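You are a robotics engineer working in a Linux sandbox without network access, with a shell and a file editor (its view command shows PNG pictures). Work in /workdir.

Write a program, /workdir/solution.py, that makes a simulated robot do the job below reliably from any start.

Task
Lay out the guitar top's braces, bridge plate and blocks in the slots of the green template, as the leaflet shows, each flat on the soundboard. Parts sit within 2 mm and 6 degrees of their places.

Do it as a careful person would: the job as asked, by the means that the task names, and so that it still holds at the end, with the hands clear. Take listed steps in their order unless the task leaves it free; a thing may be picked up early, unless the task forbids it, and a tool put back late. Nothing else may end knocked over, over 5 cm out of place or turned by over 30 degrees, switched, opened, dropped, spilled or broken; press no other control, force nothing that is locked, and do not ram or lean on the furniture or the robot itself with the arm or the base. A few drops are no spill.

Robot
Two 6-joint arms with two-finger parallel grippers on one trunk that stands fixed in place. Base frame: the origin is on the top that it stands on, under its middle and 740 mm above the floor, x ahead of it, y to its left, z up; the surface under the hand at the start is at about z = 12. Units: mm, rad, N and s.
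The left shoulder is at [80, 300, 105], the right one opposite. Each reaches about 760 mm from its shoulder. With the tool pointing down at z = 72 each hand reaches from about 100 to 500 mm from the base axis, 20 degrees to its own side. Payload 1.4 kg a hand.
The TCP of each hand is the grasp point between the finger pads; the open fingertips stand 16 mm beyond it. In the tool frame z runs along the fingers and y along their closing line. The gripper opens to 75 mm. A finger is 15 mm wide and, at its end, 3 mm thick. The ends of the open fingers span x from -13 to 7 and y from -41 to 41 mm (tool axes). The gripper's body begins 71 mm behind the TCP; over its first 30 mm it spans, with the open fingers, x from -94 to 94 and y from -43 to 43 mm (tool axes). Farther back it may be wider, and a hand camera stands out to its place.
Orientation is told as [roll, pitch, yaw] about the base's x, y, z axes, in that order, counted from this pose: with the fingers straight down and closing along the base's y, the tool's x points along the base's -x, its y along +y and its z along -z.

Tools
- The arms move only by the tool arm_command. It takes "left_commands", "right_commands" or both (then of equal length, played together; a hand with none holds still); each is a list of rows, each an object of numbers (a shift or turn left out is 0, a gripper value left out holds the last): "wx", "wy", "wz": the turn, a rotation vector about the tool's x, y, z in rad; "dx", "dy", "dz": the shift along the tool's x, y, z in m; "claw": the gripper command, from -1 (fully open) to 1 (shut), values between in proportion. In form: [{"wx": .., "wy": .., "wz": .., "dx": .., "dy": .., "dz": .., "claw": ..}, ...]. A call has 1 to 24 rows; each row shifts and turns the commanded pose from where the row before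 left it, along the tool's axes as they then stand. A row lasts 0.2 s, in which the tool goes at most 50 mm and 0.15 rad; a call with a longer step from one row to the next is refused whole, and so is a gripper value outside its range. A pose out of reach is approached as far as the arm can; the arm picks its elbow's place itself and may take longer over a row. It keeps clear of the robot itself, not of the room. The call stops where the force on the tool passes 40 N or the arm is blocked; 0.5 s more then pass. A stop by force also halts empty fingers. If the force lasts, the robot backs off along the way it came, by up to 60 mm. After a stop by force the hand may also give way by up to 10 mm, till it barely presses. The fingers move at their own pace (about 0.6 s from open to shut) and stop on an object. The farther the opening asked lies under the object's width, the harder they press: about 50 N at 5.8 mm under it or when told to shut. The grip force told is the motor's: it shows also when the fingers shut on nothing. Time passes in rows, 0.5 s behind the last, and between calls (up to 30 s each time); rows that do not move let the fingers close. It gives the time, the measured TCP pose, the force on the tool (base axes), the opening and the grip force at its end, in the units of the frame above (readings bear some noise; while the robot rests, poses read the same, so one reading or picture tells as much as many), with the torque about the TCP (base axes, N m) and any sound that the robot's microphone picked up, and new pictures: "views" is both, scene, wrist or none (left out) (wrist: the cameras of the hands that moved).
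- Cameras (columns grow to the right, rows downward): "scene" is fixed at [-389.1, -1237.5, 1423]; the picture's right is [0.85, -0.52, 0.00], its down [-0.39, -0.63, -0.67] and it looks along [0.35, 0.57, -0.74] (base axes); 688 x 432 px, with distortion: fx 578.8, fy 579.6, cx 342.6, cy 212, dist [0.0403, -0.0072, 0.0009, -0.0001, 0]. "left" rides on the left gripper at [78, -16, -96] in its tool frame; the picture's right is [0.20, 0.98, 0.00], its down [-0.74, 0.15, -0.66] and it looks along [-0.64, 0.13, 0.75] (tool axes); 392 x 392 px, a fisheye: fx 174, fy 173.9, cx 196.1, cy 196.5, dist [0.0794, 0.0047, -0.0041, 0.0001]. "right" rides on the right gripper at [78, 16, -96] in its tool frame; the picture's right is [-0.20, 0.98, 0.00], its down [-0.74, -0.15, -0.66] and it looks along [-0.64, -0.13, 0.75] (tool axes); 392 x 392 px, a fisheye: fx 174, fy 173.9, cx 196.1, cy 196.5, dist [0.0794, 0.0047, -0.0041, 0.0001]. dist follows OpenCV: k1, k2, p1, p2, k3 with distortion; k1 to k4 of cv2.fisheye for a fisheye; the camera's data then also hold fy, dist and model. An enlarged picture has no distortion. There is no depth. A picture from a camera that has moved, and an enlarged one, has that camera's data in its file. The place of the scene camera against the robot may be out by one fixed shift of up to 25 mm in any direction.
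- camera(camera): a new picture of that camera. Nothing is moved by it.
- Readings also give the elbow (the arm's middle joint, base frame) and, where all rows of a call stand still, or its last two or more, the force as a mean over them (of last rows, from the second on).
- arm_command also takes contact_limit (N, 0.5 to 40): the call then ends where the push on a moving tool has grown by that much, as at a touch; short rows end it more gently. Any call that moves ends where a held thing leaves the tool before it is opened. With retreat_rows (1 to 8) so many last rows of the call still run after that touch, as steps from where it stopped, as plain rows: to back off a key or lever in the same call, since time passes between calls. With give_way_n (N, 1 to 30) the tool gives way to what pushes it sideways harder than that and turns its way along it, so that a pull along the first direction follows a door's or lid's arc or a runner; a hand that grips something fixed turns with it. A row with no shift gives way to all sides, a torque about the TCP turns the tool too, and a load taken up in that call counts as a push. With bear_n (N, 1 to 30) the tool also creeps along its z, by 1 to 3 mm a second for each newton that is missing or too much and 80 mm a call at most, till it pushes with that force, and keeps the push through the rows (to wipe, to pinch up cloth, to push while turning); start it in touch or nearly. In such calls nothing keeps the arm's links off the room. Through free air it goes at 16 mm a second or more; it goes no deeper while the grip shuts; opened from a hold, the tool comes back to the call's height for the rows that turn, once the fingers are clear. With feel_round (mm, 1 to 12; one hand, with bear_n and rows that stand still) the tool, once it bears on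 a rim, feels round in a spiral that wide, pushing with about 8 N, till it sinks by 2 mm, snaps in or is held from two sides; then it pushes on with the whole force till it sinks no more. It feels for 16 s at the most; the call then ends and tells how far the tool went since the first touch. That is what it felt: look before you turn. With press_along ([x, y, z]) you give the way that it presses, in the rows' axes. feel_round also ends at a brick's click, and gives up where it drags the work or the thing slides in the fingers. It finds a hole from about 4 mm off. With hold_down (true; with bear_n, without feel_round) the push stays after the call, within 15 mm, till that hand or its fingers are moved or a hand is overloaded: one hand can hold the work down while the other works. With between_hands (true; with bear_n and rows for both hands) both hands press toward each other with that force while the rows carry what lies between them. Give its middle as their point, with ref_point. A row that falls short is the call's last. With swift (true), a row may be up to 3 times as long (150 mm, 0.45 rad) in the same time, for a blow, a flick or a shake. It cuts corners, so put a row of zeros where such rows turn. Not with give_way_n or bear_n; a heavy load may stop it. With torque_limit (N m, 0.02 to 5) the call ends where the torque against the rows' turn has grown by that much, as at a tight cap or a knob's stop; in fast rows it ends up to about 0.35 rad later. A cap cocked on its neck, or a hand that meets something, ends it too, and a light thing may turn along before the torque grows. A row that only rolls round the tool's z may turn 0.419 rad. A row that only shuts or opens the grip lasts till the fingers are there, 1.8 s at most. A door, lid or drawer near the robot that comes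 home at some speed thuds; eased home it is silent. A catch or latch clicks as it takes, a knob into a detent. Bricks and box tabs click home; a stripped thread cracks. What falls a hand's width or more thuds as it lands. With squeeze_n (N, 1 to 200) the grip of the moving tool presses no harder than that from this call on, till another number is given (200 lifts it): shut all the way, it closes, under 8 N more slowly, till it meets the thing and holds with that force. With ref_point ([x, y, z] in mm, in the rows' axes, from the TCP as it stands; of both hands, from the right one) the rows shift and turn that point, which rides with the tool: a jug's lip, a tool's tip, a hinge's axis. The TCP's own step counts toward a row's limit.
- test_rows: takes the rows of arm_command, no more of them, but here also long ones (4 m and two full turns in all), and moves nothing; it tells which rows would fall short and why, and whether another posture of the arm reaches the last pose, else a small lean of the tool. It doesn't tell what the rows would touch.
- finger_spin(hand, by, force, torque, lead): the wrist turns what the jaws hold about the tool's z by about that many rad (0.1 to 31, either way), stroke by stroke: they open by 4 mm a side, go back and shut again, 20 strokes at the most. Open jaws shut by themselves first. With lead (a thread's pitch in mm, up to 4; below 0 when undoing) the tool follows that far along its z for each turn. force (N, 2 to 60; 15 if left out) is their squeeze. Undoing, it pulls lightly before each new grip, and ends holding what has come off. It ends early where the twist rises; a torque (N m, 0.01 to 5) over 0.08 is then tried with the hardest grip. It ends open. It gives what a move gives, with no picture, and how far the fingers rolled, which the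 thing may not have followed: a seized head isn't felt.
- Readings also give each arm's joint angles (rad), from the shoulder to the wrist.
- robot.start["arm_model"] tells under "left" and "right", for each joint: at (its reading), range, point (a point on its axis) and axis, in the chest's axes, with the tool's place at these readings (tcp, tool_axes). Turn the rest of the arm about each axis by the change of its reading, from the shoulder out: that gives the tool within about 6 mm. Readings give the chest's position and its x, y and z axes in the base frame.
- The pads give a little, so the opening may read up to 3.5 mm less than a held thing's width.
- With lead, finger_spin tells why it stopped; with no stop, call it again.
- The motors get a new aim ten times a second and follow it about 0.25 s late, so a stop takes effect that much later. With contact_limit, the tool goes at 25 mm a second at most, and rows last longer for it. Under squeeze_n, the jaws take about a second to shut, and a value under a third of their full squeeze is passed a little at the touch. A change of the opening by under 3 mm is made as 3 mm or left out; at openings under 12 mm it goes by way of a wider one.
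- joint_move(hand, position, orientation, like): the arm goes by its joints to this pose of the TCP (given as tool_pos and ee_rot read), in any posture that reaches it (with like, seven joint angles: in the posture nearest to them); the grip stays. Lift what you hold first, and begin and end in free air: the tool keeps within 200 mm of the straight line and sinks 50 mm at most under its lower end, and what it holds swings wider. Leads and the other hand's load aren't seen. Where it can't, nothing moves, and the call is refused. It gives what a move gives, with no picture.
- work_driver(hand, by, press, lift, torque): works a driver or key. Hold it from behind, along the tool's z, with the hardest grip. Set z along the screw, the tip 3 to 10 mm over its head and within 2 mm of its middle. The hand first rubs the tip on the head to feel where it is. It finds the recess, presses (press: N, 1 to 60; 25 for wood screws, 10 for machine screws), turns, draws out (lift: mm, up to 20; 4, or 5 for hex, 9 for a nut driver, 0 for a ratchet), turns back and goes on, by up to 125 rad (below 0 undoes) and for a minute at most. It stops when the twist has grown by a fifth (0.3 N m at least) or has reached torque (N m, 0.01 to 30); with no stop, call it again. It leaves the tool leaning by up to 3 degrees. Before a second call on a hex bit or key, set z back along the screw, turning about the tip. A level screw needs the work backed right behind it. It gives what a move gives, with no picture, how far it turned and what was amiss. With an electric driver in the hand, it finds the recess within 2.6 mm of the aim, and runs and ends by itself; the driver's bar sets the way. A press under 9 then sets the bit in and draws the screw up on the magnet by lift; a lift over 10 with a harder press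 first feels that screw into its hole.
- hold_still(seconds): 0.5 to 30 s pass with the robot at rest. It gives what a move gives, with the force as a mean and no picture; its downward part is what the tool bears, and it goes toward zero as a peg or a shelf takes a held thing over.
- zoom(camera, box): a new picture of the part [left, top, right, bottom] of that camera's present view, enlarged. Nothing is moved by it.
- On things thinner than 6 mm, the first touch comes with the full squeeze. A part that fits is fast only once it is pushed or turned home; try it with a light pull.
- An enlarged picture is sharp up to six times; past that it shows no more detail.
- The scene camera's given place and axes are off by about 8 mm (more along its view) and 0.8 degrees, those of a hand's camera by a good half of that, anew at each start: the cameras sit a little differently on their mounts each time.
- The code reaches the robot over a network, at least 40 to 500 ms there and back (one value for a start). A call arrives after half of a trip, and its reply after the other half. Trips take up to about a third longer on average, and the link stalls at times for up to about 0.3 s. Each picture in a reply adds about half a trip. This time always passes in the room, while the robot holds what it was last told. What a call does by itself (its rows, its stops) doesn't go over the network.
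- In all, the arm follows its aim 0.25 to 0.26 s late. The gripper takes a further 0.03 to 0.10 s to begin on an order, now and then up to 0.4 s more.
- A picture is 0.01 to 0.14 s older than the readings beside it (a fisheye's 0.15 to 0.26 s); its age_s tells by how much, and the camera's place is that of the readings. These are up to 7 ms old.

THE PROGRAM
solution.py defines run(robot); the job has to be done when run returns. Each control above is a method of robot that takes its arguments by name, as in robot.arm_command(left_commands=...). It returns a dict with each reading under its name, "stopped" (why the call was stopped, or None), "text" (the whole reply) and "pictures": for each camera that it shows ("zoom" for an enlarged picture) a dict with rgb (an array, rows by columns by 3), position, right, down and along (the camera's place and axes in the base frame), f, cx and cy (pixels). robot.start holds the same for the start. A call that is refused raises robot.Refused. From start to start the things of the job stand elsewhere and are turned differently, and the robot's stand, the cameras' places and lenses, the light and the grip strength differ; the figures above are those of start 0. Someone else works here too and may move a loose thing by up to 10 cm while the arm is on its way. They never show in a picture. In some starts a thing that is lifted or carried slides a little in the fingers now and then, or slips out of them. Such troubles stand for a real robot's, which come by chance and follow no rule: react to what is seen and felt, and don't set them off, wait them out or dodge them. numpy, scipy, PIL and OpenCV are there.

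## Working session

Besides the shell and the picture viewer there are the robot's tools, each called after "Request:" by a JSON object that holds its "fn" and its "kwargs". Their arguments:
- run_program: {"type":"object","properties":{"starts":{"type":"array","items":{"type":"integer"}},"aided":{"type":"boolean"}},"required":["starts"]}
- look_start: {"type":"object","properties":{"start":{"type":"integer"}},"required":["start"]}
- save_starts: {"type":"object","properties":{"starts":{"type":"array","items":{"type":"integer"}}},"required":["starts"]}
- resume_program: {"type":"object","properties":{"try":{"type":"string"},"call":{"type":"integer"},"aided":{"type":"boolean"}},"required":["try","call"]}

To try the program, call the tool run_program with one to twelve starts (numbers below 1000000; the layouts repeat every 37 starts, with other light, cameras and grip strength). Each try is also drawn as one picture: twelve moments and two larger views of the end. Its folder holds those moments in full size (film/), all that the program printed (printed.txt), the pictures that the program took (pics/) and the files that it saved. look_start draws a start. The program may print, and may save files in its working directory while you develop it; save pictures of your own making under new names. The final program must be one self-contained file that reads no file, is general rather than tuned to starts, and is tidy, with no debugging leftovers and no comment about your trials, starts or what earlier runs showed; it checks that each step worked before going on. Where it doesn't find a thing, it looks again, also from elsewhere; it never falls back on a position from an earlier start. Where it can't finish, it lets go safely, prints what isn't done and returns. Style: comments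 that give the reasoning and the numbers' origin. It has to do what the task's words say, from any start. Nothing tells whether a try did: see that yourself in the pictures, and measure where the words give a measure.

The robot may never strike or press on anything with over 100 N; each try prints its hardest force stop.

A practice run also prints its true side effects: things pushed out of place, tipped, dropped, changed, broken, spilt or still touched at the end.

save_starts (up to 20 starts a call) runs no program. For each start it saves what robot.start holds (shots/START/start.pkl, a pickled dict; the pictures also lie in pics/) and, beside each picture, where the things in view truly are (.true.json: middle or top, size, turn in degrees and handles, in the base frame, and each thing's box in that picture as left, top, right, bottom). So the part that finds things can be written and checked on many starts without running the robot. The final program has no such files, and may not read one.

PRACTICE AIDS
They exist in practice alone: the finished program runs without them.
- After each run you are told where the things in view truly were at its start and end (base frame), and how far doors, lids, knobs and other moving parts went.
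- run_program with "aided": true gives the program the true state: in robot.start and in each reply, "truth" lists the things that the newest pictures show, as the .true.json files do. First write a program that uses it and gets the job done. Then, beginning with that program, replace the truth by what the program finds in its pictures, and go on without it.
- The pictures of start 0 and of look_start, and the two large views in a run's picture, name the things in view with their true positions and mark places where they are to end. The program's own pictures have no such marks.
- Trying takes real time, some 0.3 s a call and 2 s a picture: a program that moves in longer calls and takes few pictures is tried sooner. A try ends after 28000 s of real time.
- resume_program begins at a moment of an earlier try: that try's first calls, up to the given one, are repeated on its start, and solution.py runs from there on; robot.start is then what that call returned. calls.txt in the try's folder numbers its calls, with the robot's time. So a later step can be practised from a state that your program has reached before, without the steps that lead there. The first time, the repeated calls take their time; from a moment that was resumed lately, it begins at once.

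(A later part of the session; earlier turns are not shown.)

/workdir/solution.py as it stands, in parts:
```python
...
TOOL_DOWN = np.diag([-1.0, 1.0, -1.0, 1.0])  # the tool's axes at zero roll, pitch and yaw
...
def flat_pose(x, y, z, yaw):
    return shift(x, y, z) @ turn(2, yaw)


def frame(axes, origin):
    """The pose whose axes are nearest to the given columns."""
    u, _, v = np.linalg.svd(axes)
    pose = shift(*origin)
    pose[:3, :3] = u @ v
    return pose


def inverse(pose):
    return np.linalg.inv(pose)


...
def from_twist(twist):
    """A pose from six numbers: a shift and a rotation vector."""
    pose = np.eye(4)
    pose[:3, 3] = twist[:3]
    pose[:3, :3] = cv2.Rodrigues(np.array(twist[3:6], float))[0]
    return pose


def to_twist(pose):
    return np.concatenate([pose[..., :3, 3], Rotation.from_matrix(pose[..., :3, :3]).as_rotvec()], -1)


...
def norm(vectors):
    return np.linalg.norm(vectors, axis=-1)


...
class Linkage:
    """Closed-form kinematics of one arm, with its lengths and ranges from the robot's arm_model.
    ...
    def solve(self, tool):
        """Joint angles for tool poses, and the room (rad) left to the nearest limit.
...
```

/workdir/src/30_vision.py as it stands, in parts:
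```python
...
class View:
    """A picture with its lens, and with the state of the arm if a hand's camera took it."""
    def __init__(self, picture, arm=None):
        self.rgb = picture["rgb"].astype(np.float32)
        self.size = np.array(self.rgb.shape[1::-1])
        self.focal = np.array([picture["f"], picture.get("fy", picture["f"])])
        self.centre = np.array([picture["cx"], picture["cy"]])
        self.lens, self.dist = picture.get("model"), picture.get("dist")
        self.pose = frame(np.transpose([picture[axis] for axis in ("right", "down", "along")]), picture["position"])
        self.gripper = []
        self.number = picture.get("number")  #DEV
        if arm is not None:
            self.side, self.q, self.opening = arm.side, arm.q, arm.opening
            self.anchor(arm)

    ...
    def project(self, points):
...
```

View /workdir/view/a.png

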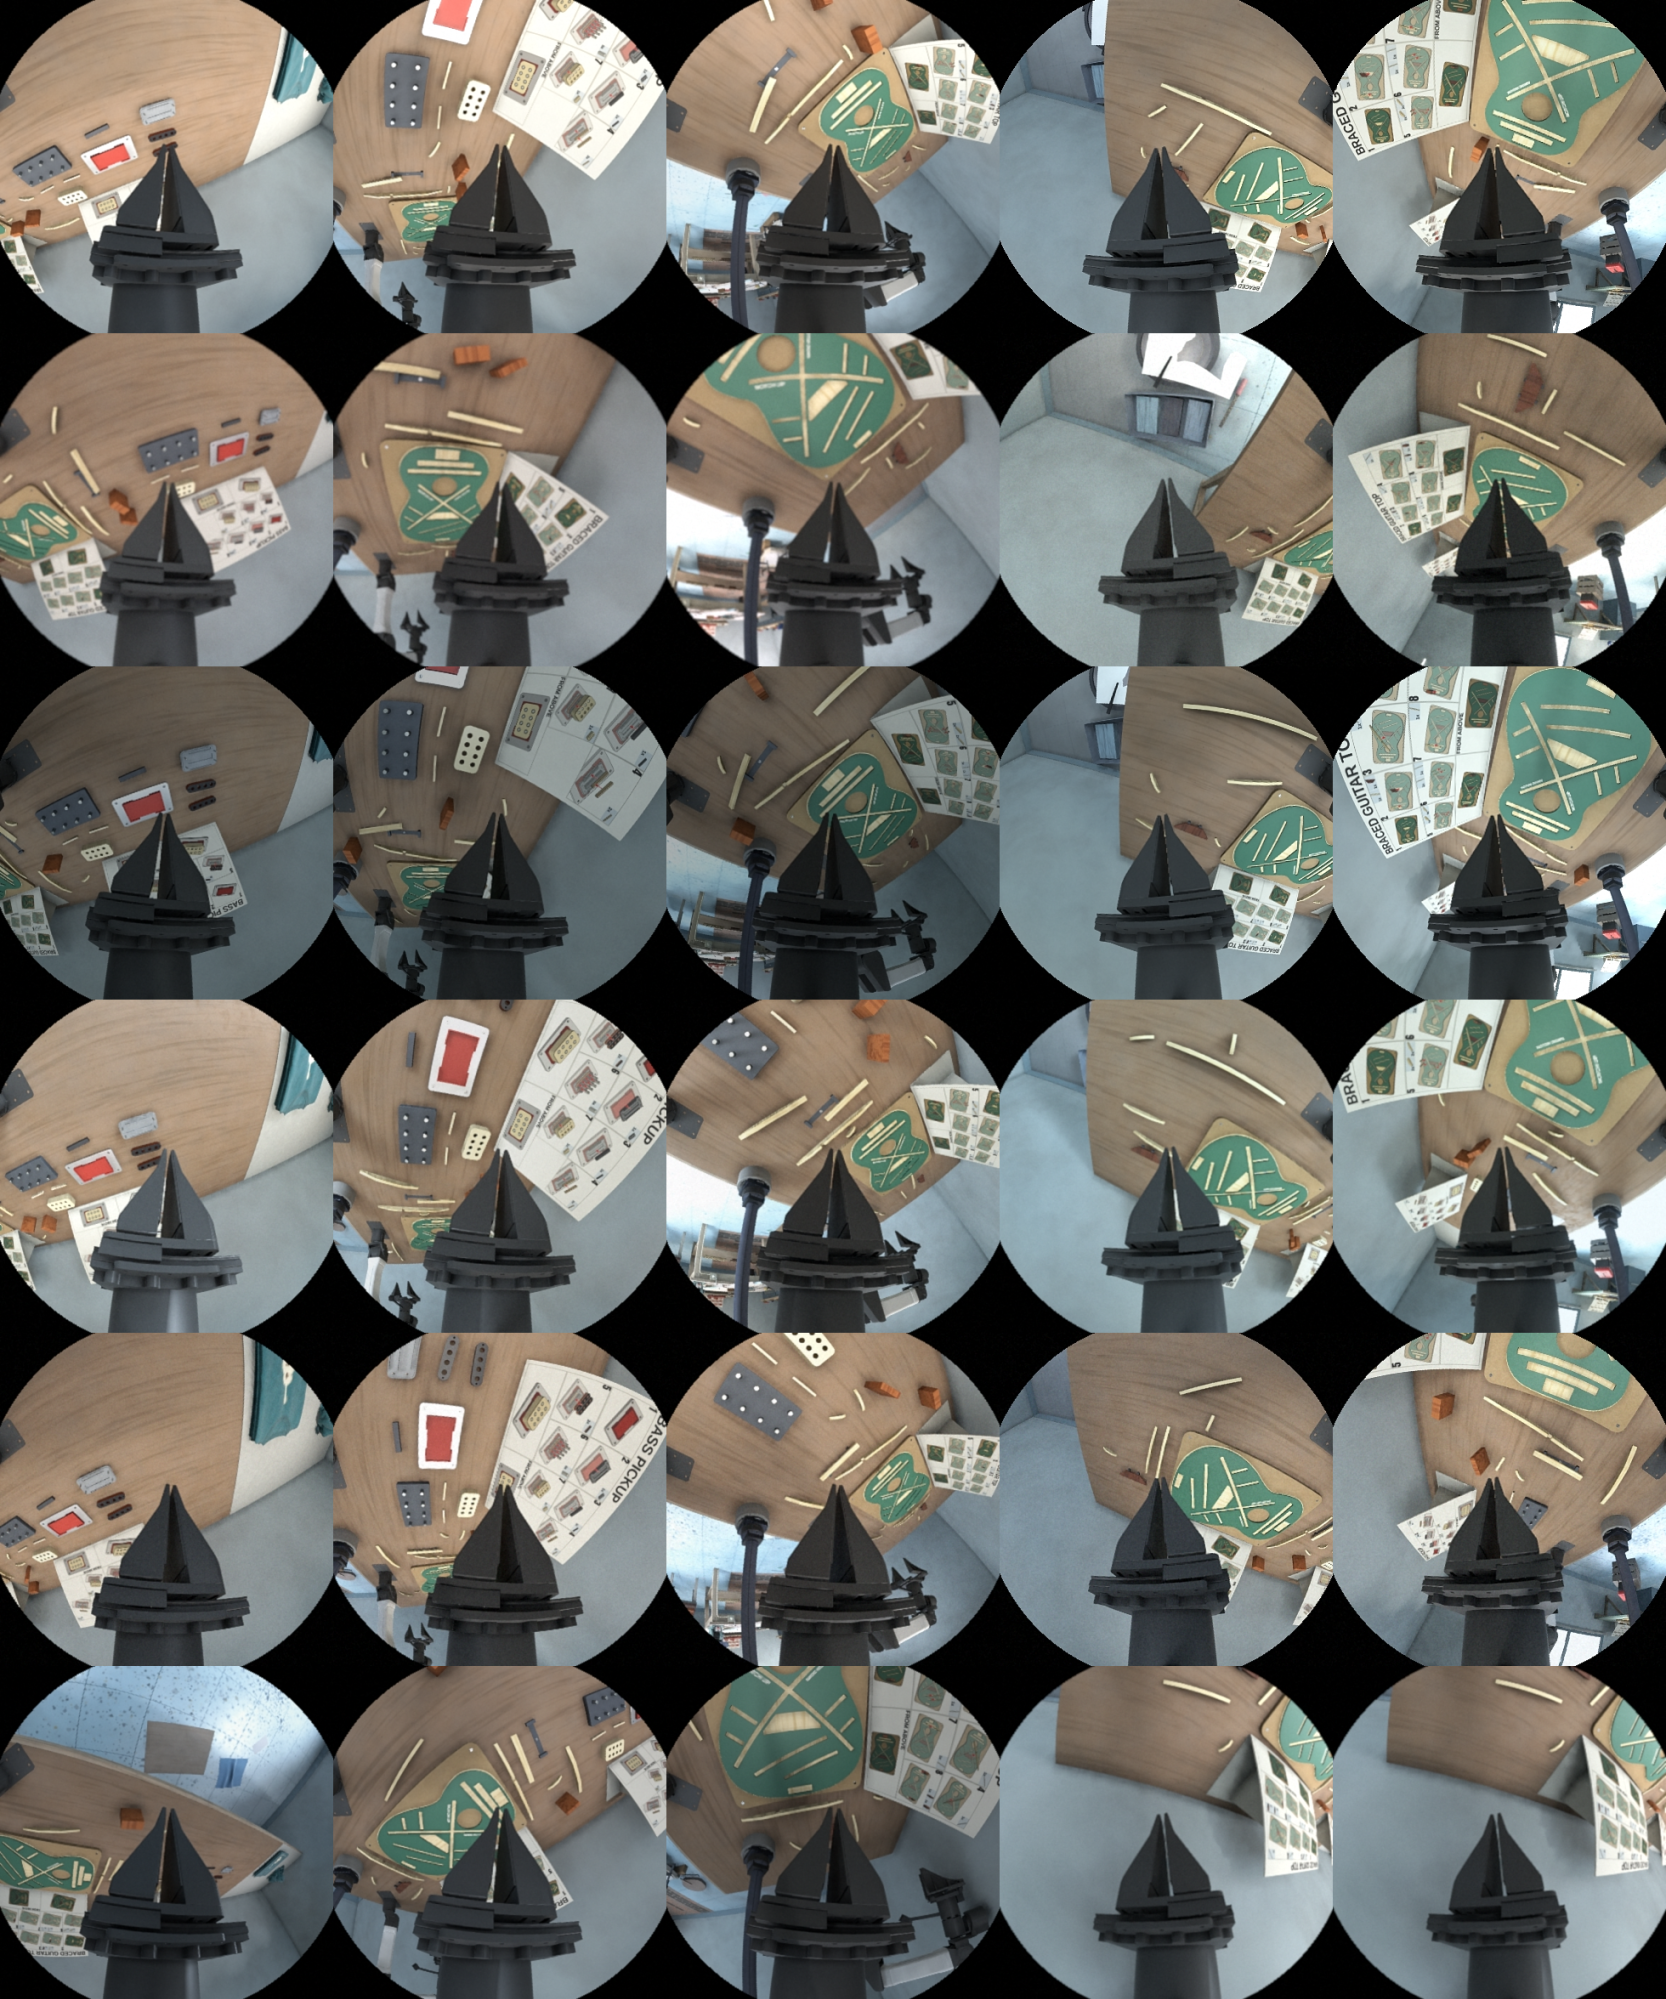

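```bash
cd /workdir; cat > src/40_arm.py <<'E'


# ----------------------------------------------------------------------------------------------
# An arm: its moves, its camera and its calibration
# ----------------------------------------------------------------------------------------------

class Setback(Exception):
    """A step did not work; whoever catches this looks at things anew."""


class Arm:
    """`q` and `aim` are joint angles as read and as commanded; the true ones are `zero` larger."""

    FULL_OPENING = 75.0
    FRICTION = np.array([1.5, 2.5, 1.5, 8, 9, 8]) / 1000  # how far each joint stops short of its aim

    def __init__(self, robot, side):
        start = robot.start
        self.robot, self.side = robot, side
        chest = frame(np.transpose(start["chest axes"]), start["chest position"])
        self.linkage = Linkage(start["arm_model"][side], chest)
        self.zero = np.zeros(6)
        self.note(start)
        self.aim = self.q
        self.first_picture = start["pictures"][side]
        self.mount = self.finger_mount = inverse(self.tool) @ View(self.first_picture).pose
        self.part = self.grip = None  # what it holds, and that part's pose in the tool's frame

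    def note(self, reply):
        read = frame(Rotation.from_euler("xyz", reply[f"{self.side}_ee_rot"]).as_matrix(), reply[f"{self.side}_tool_pos"])
        self.q = self.linkage.solve(read @ TOOL_DOWN)[0]
        self.opening = reply[f"{self.side}_width"]
        self.force = np.array(reply.get(f"{self.side}_mean force", reply[f"{self.side}_ft_force"]))

    def tool_at(self, q):
        return self.linkage.tool(q + self.zero)

    @property
    def tool(self):
        return self.tool_at(self.q)

    @property
    def posture(self):
        return self.q + self.zero

    def send(self, aims, opening=None, **options):
        """Play one row for each aim. Gives the reason if the robot stopped on the way."""
        for first in range(0, len(aims), 24):
            batch = aims[first:first + 24]
            poses = self.linkage.tool(np.array([self.aim, *batch]))
            steps = to_twist(inverse(poses[:-1]) @ poses[1:]) / [1000, 1000, 1000, 1, 1, 1]
            rows = [dict(zip(("dx", "dy", "dz", "wx", "wy", "wz"), step)) for step in steps.round(9).tolist()]
            if opening is not None:
                rows[0]["claw"] = float(np.clip(1 - 2 * opening / self.FULL_OPENING, -1, 1))
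            try:
                reply = self.robot.arm_command(**{f"{self.side}_commands": rows}, **options)
            except self.robot.Refused as refusal:
                raise Setback(f"a move was refused: {refusal}")
            self.note(reply)
            self.aim = self.q if reply["stopped"] else batch[-1]
            if reply["stopped"]:
                return reply["stopped"]
        return None

    def follow(self, postures, pace=35.0, rest=3):
        """Go through true postures at up to `pace` mm a row, easing in and out, and come to rest."""
        corners = np.array([self.aim, *(np.array(postures) - self.zero)])
        dense = np.vstack([corners[:1], *(np.linspace(a, b, 21)[1:] for a, b in zip(corners, corners[1:]))])
        poses = self.linkage.tool(dense)
        steps = to_twist(inverse(poses[:-1]) @ poses[1:])
        effort = np.r_[0, np.cumsum(np.maximum(norm(steps[:, :3]), 260 * norm(steps[:, 3:])))] / pace
        count = int(np.ceil(effort[-1])) + 2
        speeds = np.minimum(np.minimum(np.arange(1, count + 1), np.arange(count, 0, -1)), 3)
        marks = np.cumsum(speeds) / speeds.sum() * effort[-1]
        aims = np.transpose([np.interp(marks, effort, angles) for angles in dense.T])
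        stopped = self.send([*aims, *[aims[-1]] * rest])
        if stopped:
            raise Setback(f"the {self.side} arm was stopped: {stopped}")

    def open_to(self, opening, squeeze=200):
        self.send([self.aim] * 3, opening, squeeze_n=squeeze)

    def look(self):
        return View(self.robot.camera(camera=self.side)["pictures"][self.side], self)

    def zoom(self, points, least=66, most=230):
        """An enlarged view of the points. A window under 66 px (six times) would show no more."""
        pixels = View(self.first_picture, self).project(np.array(points))
        low, high = np.clip([pixels.min(0), pixels.max(0)], 0, len(self.first_picture["rgb"]))
        half = np.clip(0.55 * max(high - low), least / 2, most / 2)
        middle = np.clip((low + high) / 2, half, len(self.first_picture["rgb"]) - half)
        reply = self.robot.zoom(camera=self.side, box=np.r_[middle - half, middle + half].tolist())
        return View(reply["pictures"]["zoom"], self)
E
cat > build.py <<'E'
"""python build.py [experiment.py] -> solution.py ; python build.py final -> without the DEV lines"""
import glob,sys,re
text=''.join(open(f).read() for f in sorted(glob.glob('/workdir/src/*.py')))
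arg=sys.argv[1] if len(sys.argv)>1 else ''
if arg=='final':
    text=''.join(l for l in text.splitlines(True) if '#DEV' not in l)
else:
    text+='\n'+open('/workdir/dev/devlog.py').read()
    if arg: text+='\n'+open(arg).read()
    text+='\nrun=dev_wrap(run)\n'
compile(text,'solution.py','exec')
open('/workdir/solution.py','w').write(text); print(len(text.splitlines()),'lines')
E
cat > dev/devlog.py <<'E'
import pickle,time,traceback,copy,os,sys,json
np.set_printoptions(suppress=True,linewidth=200,precision=2)
class DEV: calls=0; pics=0; truth={}; kept=[]; t0=time.time(); f=None; reply=None; clock=0; job=None
def tw(p): return to_twist(p)*[1,1,1,57.3,57.3,57.3]
def pp(p): return np.r_[p[:3,3],Rotation.from_matrix(p[:3,:3]).as_euler('xyz',degrees=True)].round(1)
def log(*a):
    if DEV.f is None: DEV.f=open('log.txt','w')
    print(f'[{DEV.calls}]',*[round(float(x),2) if isinstance(x,(float,np.floating)) else ' '.join(str(x).split()).replace('[ ','[') for x in a],file=DEV.f,flush=True)
def keep(tag,*a):
    def slim(x):
        if isinstance(x,(list,tuple)): return [slim(y) for y in x]
        if isinstance(x,View): return {'view':{k:v for k,v in x.__dict__.items() if k in('size','focal','centre','lens','dist','pose','gripper','side','q','opening','tool','number')}}
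        if isinstance(x,Shape): return {'shape':x.name}
        if isinstance(x,Fit): return {'fit':x.__dict__}
        return x
    with open('kept.pkl','ab') as f: pickle.dump((tag,DEV.calls,slim(a)),f)
class Spy:
    def __init__(s,robot):
        s.r=robot; s.start=robot.start; s.Refused=robot.Refused; s.see(robot.start)
    def see(s,r):
        DEV.reply=r; DEV.clock=r.get('clock',DEV.clock)
        for n,p in (r.get('pictures') or {}).items(): p['number']=f'{DEV.calls:03d}_{n}'; DEV.pics+=1
        t=r.get('truth')
        if t:
            t=t if isinstance(t,list) else t.get('things',[])
            DEV.last_truth=t
    def __getattr__(s,name):
        def call(**kw):
            r=getattr(s.r,name)(**kw); DEV.calls+=1; s.see(r)
            if r.get('stopped'): log('STOPPED',r['stopped'][:200])
            if 'sound' in r.get('text','').lower() or 'heard' in r.get('text','').lower(): log('SOUND',[l for l in r['text'].splitlines() if 'sound' in l.lower() or 'heard' in l.lower()])
            return r
        return call
def dev_wrap(fn):
    def wrapped(robot):
        DEV.t0=time.time(); c0=time.process_time()
        pickle.dump(robot.start,open('start.pkl','wb'))
        try: fn(Spy(robot))
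        except Exception: log(traceback.format_exc()); print(traceback.format_exc()[-900:])
        finally: log('end: pics',DEV.pics,'clock',DEV.clock,'real',time.time()-DEV.t0,'cpu',time.process_time()-c0)
    return wrapped
E
python - <<'E'
p='/workdir/src/30_vision.py'; s=open(p).read()
s=s.replace("""        self.gripper = []
        if arm is not None:""","""        self.gripper = []
        self.number = picture.get("number")  #DEV
        if arm is not None:""")
open(p,'w').write(s)
E
cat > dev/e5.py <<'E'
def run(robot):
    log(str(robot.start.get('truth'))[:700])
    a=Arm(robot,'right'); rng=np.random.default_rng(0)
    G=flat_pose(340,-260,80,.5)@TOOL_DOWN
    a.follow([a.linkage.solve(G)[0]]); log(DEV.reply['text'])
    for mode in('plain','dither2','dither1','oneway','slow'):
        E=[];X=[]
        for i in range(14):
            q=a.linkage.solve(G@from_twist(rng.normal(size=6)*[3,3,3,.02,.02,.02]))[0]
            if mode=='plain': a.follow([q])
            if mode=='dither2': a.send([q+a.FRICTION*k*(-1)**j for j,k in enumerate(np.linspace(2.5,.5,11)) for _ in range(2)]+[q,q])
            if mode=='dither1': a.send([q+a.FRICTION*k*(-1)**j for j,k in enumerate(np.linspace(4,.7,22))]+[q,q])
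            if mode=='oneway': a.send([q-3*a.FRICTION-.004]*3+list(np.linspace(q-3*a.FRICTION-.004,q,5))+[q,q])
            if mode=='slow': a.send([q-3*a.FRICTION-.004]*3+list(np.linspace(q-3*a.FRICTION-.004,q,18))+[q,q])
            E.append((a.q-q)*1000); X.append(tw(inverse(a.linkage.tool(q))@a.tool))
        log(mode,'joint mean',np.mean(E,0),'sd',np.std(E,0),'tool mean',np.mean(X,0),'sd',np.std(X,0))
    for i in range(5):
        a.send([a.aim]*5); log('rest',(a.q-a.aim)*1000)
    for i in range(14):
        a.send([a.aim+.0007]*2); log('creep',(a.q-q)*1000)
E
python build.py dev/e5.py
```

```text
737 lines
```

Request:
{"fn": "run_program", "kwargs": {"starts": [19,4], "aided": true}}

```text
start 19: the program ran to its end; ended at 318 s after 90 calls; force stops 0; side effects: none; picture: runs/009_start19/film.png
truly, at the start (base frame, mm): lower cross brace middle [257.0, -2.0, 8.0], turned 1.0 degrees; upper cross brace middle [181.0, -550.0, 8.0], turned 87.0 degrees; transverse bar middle [580.0, 165.0, 8.0], turned 86.0 degrees; flat brace middle [194.0, 65.0, 8.0], turned 17.0 degrees; long tone bar middle [508.0, -604.0, 7.0], turned -63.0 degrees; short tone bar middle [296.0, -589.0, 7.0], turned -16.0 degrees; long finger brace middle [357.0, 186.0, 6.0], turned 64.0 degrees; short finger brace middle [418.0, 5.0, 6.0], turned -93.0 degrees; long finger brace middle [244.0, -688.0, 6.0], turned 137.0 degrees; short finger brace middle [397.0, -706.0, 6.0], turned -158.0 degrees; bridge plate middle [424.0, -594.0, 10.0], turned -2.0 degrees; neck block middle [463.0, 10.0, 29.0], turned -8.0 degrees; end block middle [434.0, 144.0, 33.0], turned -24.0 degrees; pickup cover middle [429.0, 340.0, 12.0], turned -95.0 degrees; maple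 spacer middle [359.0, 285.0, 5.0], turned -87.0 degrees; pole piece middle [299.0, 315.0, 19.0], turned -90.0 degrees
truly, at the end (base frame, mm): lower cross brace middle [257.0, -2.0, 8.0], turned 1.0 degrees; upper cross brace middle [181.0, -550.0, 8.0], turned 87.0 degrees; transverse bar middle [580.0, 165.0, 8.0], turned 86.0 degrees; flat brace middle [194.0, 65.0, 8.0], turned 17.0 degrees; long tone bar middle [508.0, -604.0, 7.0], turned -63.0 degrees; short tone bar middle [296.0, -589.0, 7.0], turned -16.0 degrees; long finger brace middle [357.0, 186.0, 6.0], turned 64.0 degrees; short finger brace middle [418.0, 5.0, 6.0], turned -93.0 degrees; long finger brace middle [244.0, -688.0, 6.0], turned 137.0 degrees; short finger brace middle [397.0, -706.0, 6.0], turned -158.0 degrees; bridge plate middle [424.0, -594.0, 10.0], turned -2.0 degrees; neck block middle [463.0, 10.0, 29.0], turned -8.0 degrees; end block middle [434.0, 144.0, 33.0], turned -24.0 degrees; pickup cover middle [429.0, 340.0, 12.0], turned -95.0 degrees; maple spacer middle [359.0, 285.0, 5.0], turned -87.0 degrees; pole piece middle [299.0, 315.0, 19.0], turned -90.0 degrees

start 4: the program ran to its end; ended at 334 s after 90 calls; force stops 0; side effects: none; picture: runs/009_start4/film.png
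truly, at the start (base frame, mm): lower cross brace middle [260.0, 55.0, 8.0], turned -13.0 degrees; upper cross brace middle [40.0, -531.0, 8.0], turned 102.0 degrees; transverse bar middle [475.0, 121.0, 8.0], turned 3.0 degrees; flat brace middle [160.0, 154.0, 7.0], turned 12.0 degrees; long tone bar middle [430.0, -649.0, 7.0], turned -99.0 degrees; short tone bar middle [163.0, -464.0, 7.0], turned 115.0 degrees; long finger brace middle [507.0, 254.0, 6.0], turned 115.0 degrees; short finger brace middle [174.0, 207.0, 6.0], turned -130.0 degrees; long finger brace middle [265.0, -690.0, 6.0], turned -145.0 degrees; short finger brace middle [385.0, -453.0, 6.0], turned 51.0 degrees; bridge plate middle [369.0, -547.0, 10.0], turned 0.0 degrees; neck block middle [60.0, 84.0, 29.0], turned 0.0 degrees; end block middle [347.0, 237.0, 33.0], turned -17.0 degrees; pickup cover middle [379.0, 390.0, 12.0], turned -95.0 degrees; maple spacer middle [309.0, 335.0, 5.0], turned -87.0 degrees; pole piece middle [249.0, 325.0, 19.0], turned -90.0 degrees
truly, at the end (base frame, mm): lower cross brace middle [260.0, 55.0, 8.0], turned -13.0 degrees; upper cross brace middle [40.0, -531.0, 8.0], turned 102.0 degrees; transverse bar middle [475.0, 121.0, 8.0], turned 3.0 degrees; flat brace middle [160.0, 154.0, 7.0], turned 12.0 degrees; long tone bar middle [430.0, -649.0, 7.0], turned -99.0 degrees; short tone bar middle [163.0, -464.0, 7.0], turned 115.0 degrees; long finger brace middle [507.0, 254.0, 6.0], turned 115.0 degrees; short finger brace middle [174.0, 207.0, 6.0], turned -130.0 degrees; long finger brace middle [265.0, -690.0, 6.0], turned -145.0 degrees; short finger brace middle [385.0, -453.0, 6.0], turned 51.0 degrees; bridge plate middle [369.0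, -547.0, 10.0], turned 0.0 degrees; neck block middle [60.0, 84.0, 29.0], turned 0.0 degrees; end block middle [347.0, 237.0, 33.0], turned -17.0 degrees; pickup cover middle [379.0, 390.0, 12.0], turned -95.0 degrees; maple spacer middle [309.0, 335.0, 5.0], turned -87.0 degrees; pole piece middle [249.0, 325.0, 19.0], turned -90.0 degrees
```

```bash
cd /workdir/runs; cat 009_start19/log.txt; grep -E "mean|rest" 009_start4/log.txt | tail -n +2
```

```text
[0] [{'name': 'lower cross brace', 'centre': [257.0, -2.0, 8.0], 'size': [280.0, 8.0, 16.0], 'yaw': 1.0, 'tilt': 0, 'foot_top_z': [0.0, 16.0]}, {'name': 'upper cross brace', 'centre': [181.0, -550.0, 8.0], 'size': [280.0, 8.0, 16.0], 'yaw': 87.0, 'tilt': 0, 'foot_top_z': [0.0, 16.0]}, {'name': 'transverse bar', 'centre': [580.0, 165.0, 8.0], 'size': [190.0, 12.0, 16.0], 'yaw': 86.0, 'tilt': 0, 'foot_top_z': [0.0, 16.0]}, {'name': 'flat brace', 'centre': [194.0, 65.0, 8.0], 'size': [140.0, 15.0, 6.0], 'yaw': 17.0, 'tilt': 4, 'foot_top_z': [0.0, 17.0]}, {'name': 'long tone bar', 'centre': [508.0, -604.0, 7.0], 'size': [170.0, 7.0, 14.0], 'yaw': -63.0, 'tilt': 0, 'foot_top_z': [0.0, 14.0]}, {'name'
[1] clock: 2.4 left_tool_pos: [399.6, 295.8, 129.7] left_ee_rot: [-0.011, -0.009, 0.009] left_ft_force: [0.5, -0.2, 0.5] left_mean force: [-0.17, -0.12, 0.42] left_torque: [0.0, -0.02, 0.02] left_width: 75.0 left_grip_force: 0.0 left_joint angles: [0.005, 0.433, 0.0, 1.276, 1.424, 1.56, 0.014] left_elbow: [191.0, 299.1, 345.0] right_tool_pos: [338.3, -257.5, 80.4] right_ee_rot: [0.01, 0.005, 0.492] right_ft_force: [-0.7, -0.2, -0.4] right_mean force: [1.81, -0.23, 0.03] right_torque: [0.03, 0.0, -0.05] right_width: 75.0 right_grip_force: 0.1 right_joint angles: [0.194, 0.215, 0.0, 1.765, 1.168, 1.562, -0.298] right_elbow: [135.1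, -285.0, 363.0] right joints allow a turn about the tool's z of: [2.443, -1.745] chest position: [0.0, 0.0, 105.0] chest axes: [[1.0, 0.0, 0.0], [0.0, 1.0, 0.0], [0.0, 0.0, 1.0]]
[15] plain joint mean [0.45 1.96 0.83 -0.86 2.18 -3.7 ] sd [2.47 5.09 4.26 7.87 7.22 5.49] tool mean [-0.06 0.64 0.73 -0.15 0.07 0.19] sd [1.03 1.2 0.87 0.47 0.4 0.37]
[29] dither2 joint mean [-0.62 1.52 -1. 0.93 1.22 -0.44] sd [1.52 1.8 2.7 1.6 1.22 2.23] tool mean [-0.02 0.03 0.17 -0.09 0.06 0.06] sd [0.65 0.57 0.29 0.07 0.09 0.11]
[43] dither1 joint mean [-0.15 1.44 -2.15 1.02 3.07 -1.04] sd [1.36 2.31 2.73 2.78 1.06 1.85] tool mean [-0.45 0.4 -0.07 -0.17 -0.04 0.07] sd [0.53 0.44 0.57 0.08 0.13 0.16]
[57] oneway joint mean [-1.51 -3.12 1.09 -6.74 -6.05 -8.65] sd [2.03 2.21 3.94 3.49 1.9 2.68] tool mean [-0.86 -1.4 -0.41 0.49 -0.37 0.58] sd [0.49 0.58 0.84 0.11 0.1 0.12]
[71] slow joint mean [-11.35 -7.04 -7.98 5.49 -3.89 1.7 ] sd [4.06 3.08 7.28 8.22 2.7 4.73] tool mean [0.33 -4.03 -3.78 0.38 -0.45 0.55] sd [0.65 1.08 2.38 0.12 0.18 0.12]
[72] rest [-18.81 -12.44 -15.29 16.58 -0.47 10.06]
[73] rest [-18.86 -12.13 -16.08 17.05 -0.47 10.12]
[74] rest [-18.62 -11.69 -16.62 17.16 -0.47 9.87]
[75] rest [-18.62 -11.69 -16.62 17.16 -0.47 9.87]
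[76] rest [-18.68 -11.32 -17.08 17.25 -0.47 9.93]
[77] creep [-16.32 -11. -17.87 17.73 -0.47 9.57]
[78] creep [-16.58 -13.22 -11.96 15.94 -1.08 9.84]
[79] creep [-17.34 -10.21 -12.96 17.95 4.98 10.54]
[80] creep [-16.07 -4.66 -15.69 20.49 5.35 11.25]
[81] creep [-14.62 -5.22 -15.39 20.76 5.36 10.8 ]
[82] creep [-14.27 -5.25 -11.37 18.67 4.75 10.44]
[83] creep [-12.17 -5.51 -11.04 18.58 4.72 12.34]
[84] creep [-11.26 -5.02 -10.27 22.36 4.12 13.4 ]
[85] creep [-12.41 -5.22 -9.62 22.52 6. 14.54]
[86] creep [-10.05 -3.76 -10.64 23.99 5.42 13.16]
[87] creep [-9.42 -5.16 -3.06 23.2 5.8 12.48]
[88] creep [-9.19 -4.98 -3.69 23.62 5.75 14.25]
[89] creep [-9.07 -5.66 -2.45 23.06 5.76 14.13]
[90] creep [-5.94 -5.12 -2.71 22.79 5.76 14. ]
[90] end: pics 3 clock 317.6 real 136.02 cpu 0.28
[15] plain joint mean [-0.2 1.77 -0.18 -0.47 2.22 -1.18] sd [1.91 3.51 3.56 7.98 6.65 6.87] tool mean [-0.19 0.3 0.47 -0.14 0.03 0.08] sd [1.23 0.87 0.76 0.43 0.41 0.36]
[29] dither2 joint mean [-1.05 1.8 -1.9 1.85 3.04 0.56] sd [1.41 1.41 2.25 1.8 1.36 1.94] tool mean [-0.09 0.16 0.04 -0.2 0.04 0.03] sd [0.45 0.36 0.58 0.08 0.12 0.14]
[43] dither1 joint mean [-1.71 1.83 -3.28 2.25 3.83 0.88] sd [1.71 1.64 2.24 1.94 0.77 2.04] tool mean [-0.35 0.01 -0.24 -0.22 -0.02 0.05] sd [0.5 0.51 0.47 0.06 0.12 0.07]
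[57] oneway joint mean [-2.72 -1.45 -1.51 -6.6 -2.46 -7.22] sd [1.06 1.73 1.37 2.46 2.16 1.92] tool mean [-1.55 -1.43 -0.47 0.31 -0.48 0.56] sd [0.5 0.35 0.49 0.13 0.17 0.1 ]
[71] slow joint mean [-12.87 -4.99 -10.74 6.31 -0.68 3.57] sd [4.08 3.11 5.71 6.89 2.88 5.99] tool mean [-0.18 -4.18 -3.81 0.21 -0.5 0.53] sd [0.61 1.08 2.08 0.16 0.17 0.18]
[72] rest [-18.28 -9.83 -15.14 15.26 1.1 16.52]
[73] rest [-17.62 -10.11 -15.2 15.61 1.1 15.86]
[74] rest [-17.62 -10.11 -15.2 15.61 1.1 15.86]
[75] rest [-17.62 -10.11 -15.2 15.61 1.1 15.86]
[76] rest [-17.32 -10.04 -15.29 15.63 1.1 15.56]
```

```bash
cd /workdir/runs; sed -n 60p 009_start19/calls.txt | cut -c1-700; cd ..; python - <<'E'
p='/workdir/src/40_arm.py'; s=open(p).read()
a=s.index("            batch = aims[first"); b=s.index("            if opening is not None:")
s=s[:a]+'''            rows, commanded = [], self.linkage.tool(self.aim)
            for pose in self.linkage.tool(np.array(aims[first:first + 24])):
                # The robot rounds a row to 0.1 mm and 0.1 mrad; the next row makes up for that.
                step = (to_twist(inverse(commanded) @ pose) / self.ROW_UNITS).round(4)
                commanded = commanded @ from_twist(step * self.ROW_UNITS)
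                rows.append(dict(zip(("dx", "dy", "dz", "wx", "wy", "wz"), step.tolist())))
'''+s[b:]
s=s.replace("""self.q if reply["stopped"] else batch[-1]""","""self.q if reply["stopped"] else self.linkage.solve(commanded)[0]""")
s=s.replace("""    FULL_OPENING = 75.0
""","""    FULL_OPENING = 75.0
    ROW_UNITS = np.array([1000, 1000, 1000, 1, 1, 1])
""")
open(p,'w').write(s)
p='/workdir/dev/e5.py'; s=open(p).read()
s=s.replace("    log(str(robot.start.get('truth'))[:700])\n","").replace("; log(DEV.reply['text'])","").replace("range(5)","range(1)").replace("range(14):\n            q","range(10):\n            q")
s=s.replace("log('creep',(a.q-q)*1000)","log('creep',tw(inverse(a.linkage.tool(a.aim))@a.tool))")
open(p,'w').write(s)
E
python build.py dev/e5.py
```

```text
60 236.0 s arm_command
739 lines
```

Request:
{"fn": "run_program", "kwargs": {"starts": [19], "aided": true}}

```text
start 19: the program ran to its end; ended at 227 s after 66 calls; force stops 0; side effects: none; picture: runs/010_start19/film.png
truly, at the start (base frame, mm): lower cross brace middle [257.0, -2.0, 8.0], turned 1.0 degrees; upper cross brace middle [181.0, -550.0, 8.0], turned 87.0 degrees; transverse bar middle [580.0, 165.0, 8.0], turned 86.0 degrees; flat brace middle [194.0, 65.0, 8.0], turned 17.0 degrees; long tone bar middle [508.0, -604.0, 7.0], turned -63.0 degrees; short tone bar middle [296.0, -589.0, 7.0], turned -16.0 degrees; long finger brace middle [357.0, 186.0, 6.0], turned 64.0 degrees; short finger brace middle [418.0, 5.0, 6.0], turned -93.0 degrees; long finger brace middle [244.0, -688.0, 6.0], turned 137.0 degrees; short finger brace middle [397.0, -706.0, 6.0], turned -158.0 degrees; bridge plate middle [424.0, -594.0, 10.0], turned -2.0 degrees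; neck block middle [463.0, 10.0, 29.0], turned -8.0 degrees; end block middle [434.0, 144.0, 33.0], turned -24.0 degrees; pickup cover middle [429.0, 340.0, 12.0], turned -95.0 degrees; maple spacer middle [359.0, 285.0, 5.0], turned -87.0 degrees; pole piece middle [299.0, 315.0, 19.0], turned -90.0 degrees
truly, at the end (base frame, mm): lower cross brace middle [257.0, -2.0, 8.0], turned 1.0 degrees; upper cross brace middle [181.0, -550.0, 8.0], turned 87.0 degrees; transverse bar middle [580.0, 165.0, 8.0], turned 86.0 degrees; flat brace middle [194.0, 65.0, 8.0], turned 17.0 degrees; long tone bar middle [508.0, -604.0, 7.0], turned -63.0 degrees; short tone bar middle [296.0, -589.0, 7.0], turned -16.0 degrees; long finger brace middle [357.0, 186.0, 6.0], turned 64.0 degrees; short finger brace middle [418.0, 5.0, 6.0], turned -93.0 degrees; long finger brace middle [244.0, -688.0, 6.0], turned 137.0 degrees; short finger brace middle [397.0, -706.0, 6.0], turned -158.0 degrees; bridge plate middle [424.0, -594.0, 10.0], turned -2.0 degrees; neck block middle [463.0, 10.0, 29.0], turned -8.0 degrees; end block middle [434.0, 144.0, 33.0], turned -24.0 degrees; pickup cover middle [429.0, 340.0, 12.0], turned -95.0 degrees; maple spacer middle [359.0, 285.0, 5.0], turned -87.0 degrees; pole piece middle [299.0, 315.0, 19.0], turned -90.0 degrees
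```

```bash
cd /workdir/runs; cat 010_start19/log.txt
```

```text
[11] plain joint mean [1.27 1.32 0.39 0.54 1.94 -3.77] sd [1.29 4.84 4.49 6.76 7.38 7.71] tool mean [0.06 0.89 0.42 -0.14 0.09 0.14] sd [0.9 1.15 0.69 0.48 0.38 0.44]
[21] dither2 joint mean [-0.33 1.74 -1.52 1.71 1.48 0.98] sd [1.98 2.16 3.47 1.38 1.43 1.95] tool mean [-0.02 0.11 0.09 -0.12 0.08 -0.04] sd [0.71 0.76 0.45 0.07 0.13 0.1 ]
[31] dither1 joint mean [-0.19 1.84 -0.61 1.14 2.67 0.14] sd [1.95 2.29 3.69 2.41 0.71 1.84] tool mean [0.03 0.39 0.35 -0.19 0.08 0. ] sd [0.66 0.54 0.46 0.03 0.1 0.17]
[41] oneway joint mean [0.31 -0.43 -1.48 -6.16 -8.26 -10.23] sd [1.91 2.47 2.83 3.46 1.27 2.45] tool mean [-1.43 -1.37 -0.27 0.59 -0.3 0.57] sd [0.6 0.54 0.44 0.08 0.19 0.13]
[51] slow joint mean [0.92 2.29 -3.37 -0.56 -10.46 -6.65] sd [1.89 1.99 2.37 1.15 2.52 1.72] tool mean [-0.54 -1.43 -0.22 0.6 0.09 0.33] sd [0.51 0.37 0.33 0.13 0.11 0.13]
[52] rest [3.67 5.53 -4.11 -0.48 -12.06 -7. ]
[53] creep [-1.02 -1.39 0.08 0.72 0.14 0.27]
[54] creep [-0.2 -0.87 0.84 0.73 0.27 0.24]
[55] creep [-0.47 -0.91 0.44 0.4 0.11 0.32]
[56] creep [-0.81 -1.22 0.14 0.48 0. 0.4 ]
[57] creep [-1.39 -1.32 -0.36 0.55 -0.1 0.48]
[58] creep [-1.73 -1.41 0.03 0.62 0.14 0.39]
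[59] creep [-1.05 -1.29 0.42 0.58 0.21 0.35]
[60] creep [-1.26 -1.65 0.21 0.65 0.1 0.43]
[61] creep [-0.18 -1.21 0.9 0.61 0.34 0.46]
[62] creep [-0.45 -1.25 0.7 0.69 0.24 0.54]
[63] creep [-0.75 -1.65 0.39 0.76 0.08 0.5 ]
[64] creep [-0.66 -1.5 0.19 0.43 -0.02 0.18]
[65] creep [-0.37 -2.16 0.39 0.56 -0.01 0.15]
[66] creep [-0.59 -1.02 -0.9 0.46 0.29 -0.05]
[66] end: pics 3 clock 227.4 real 112.92 cpu 0.29
```

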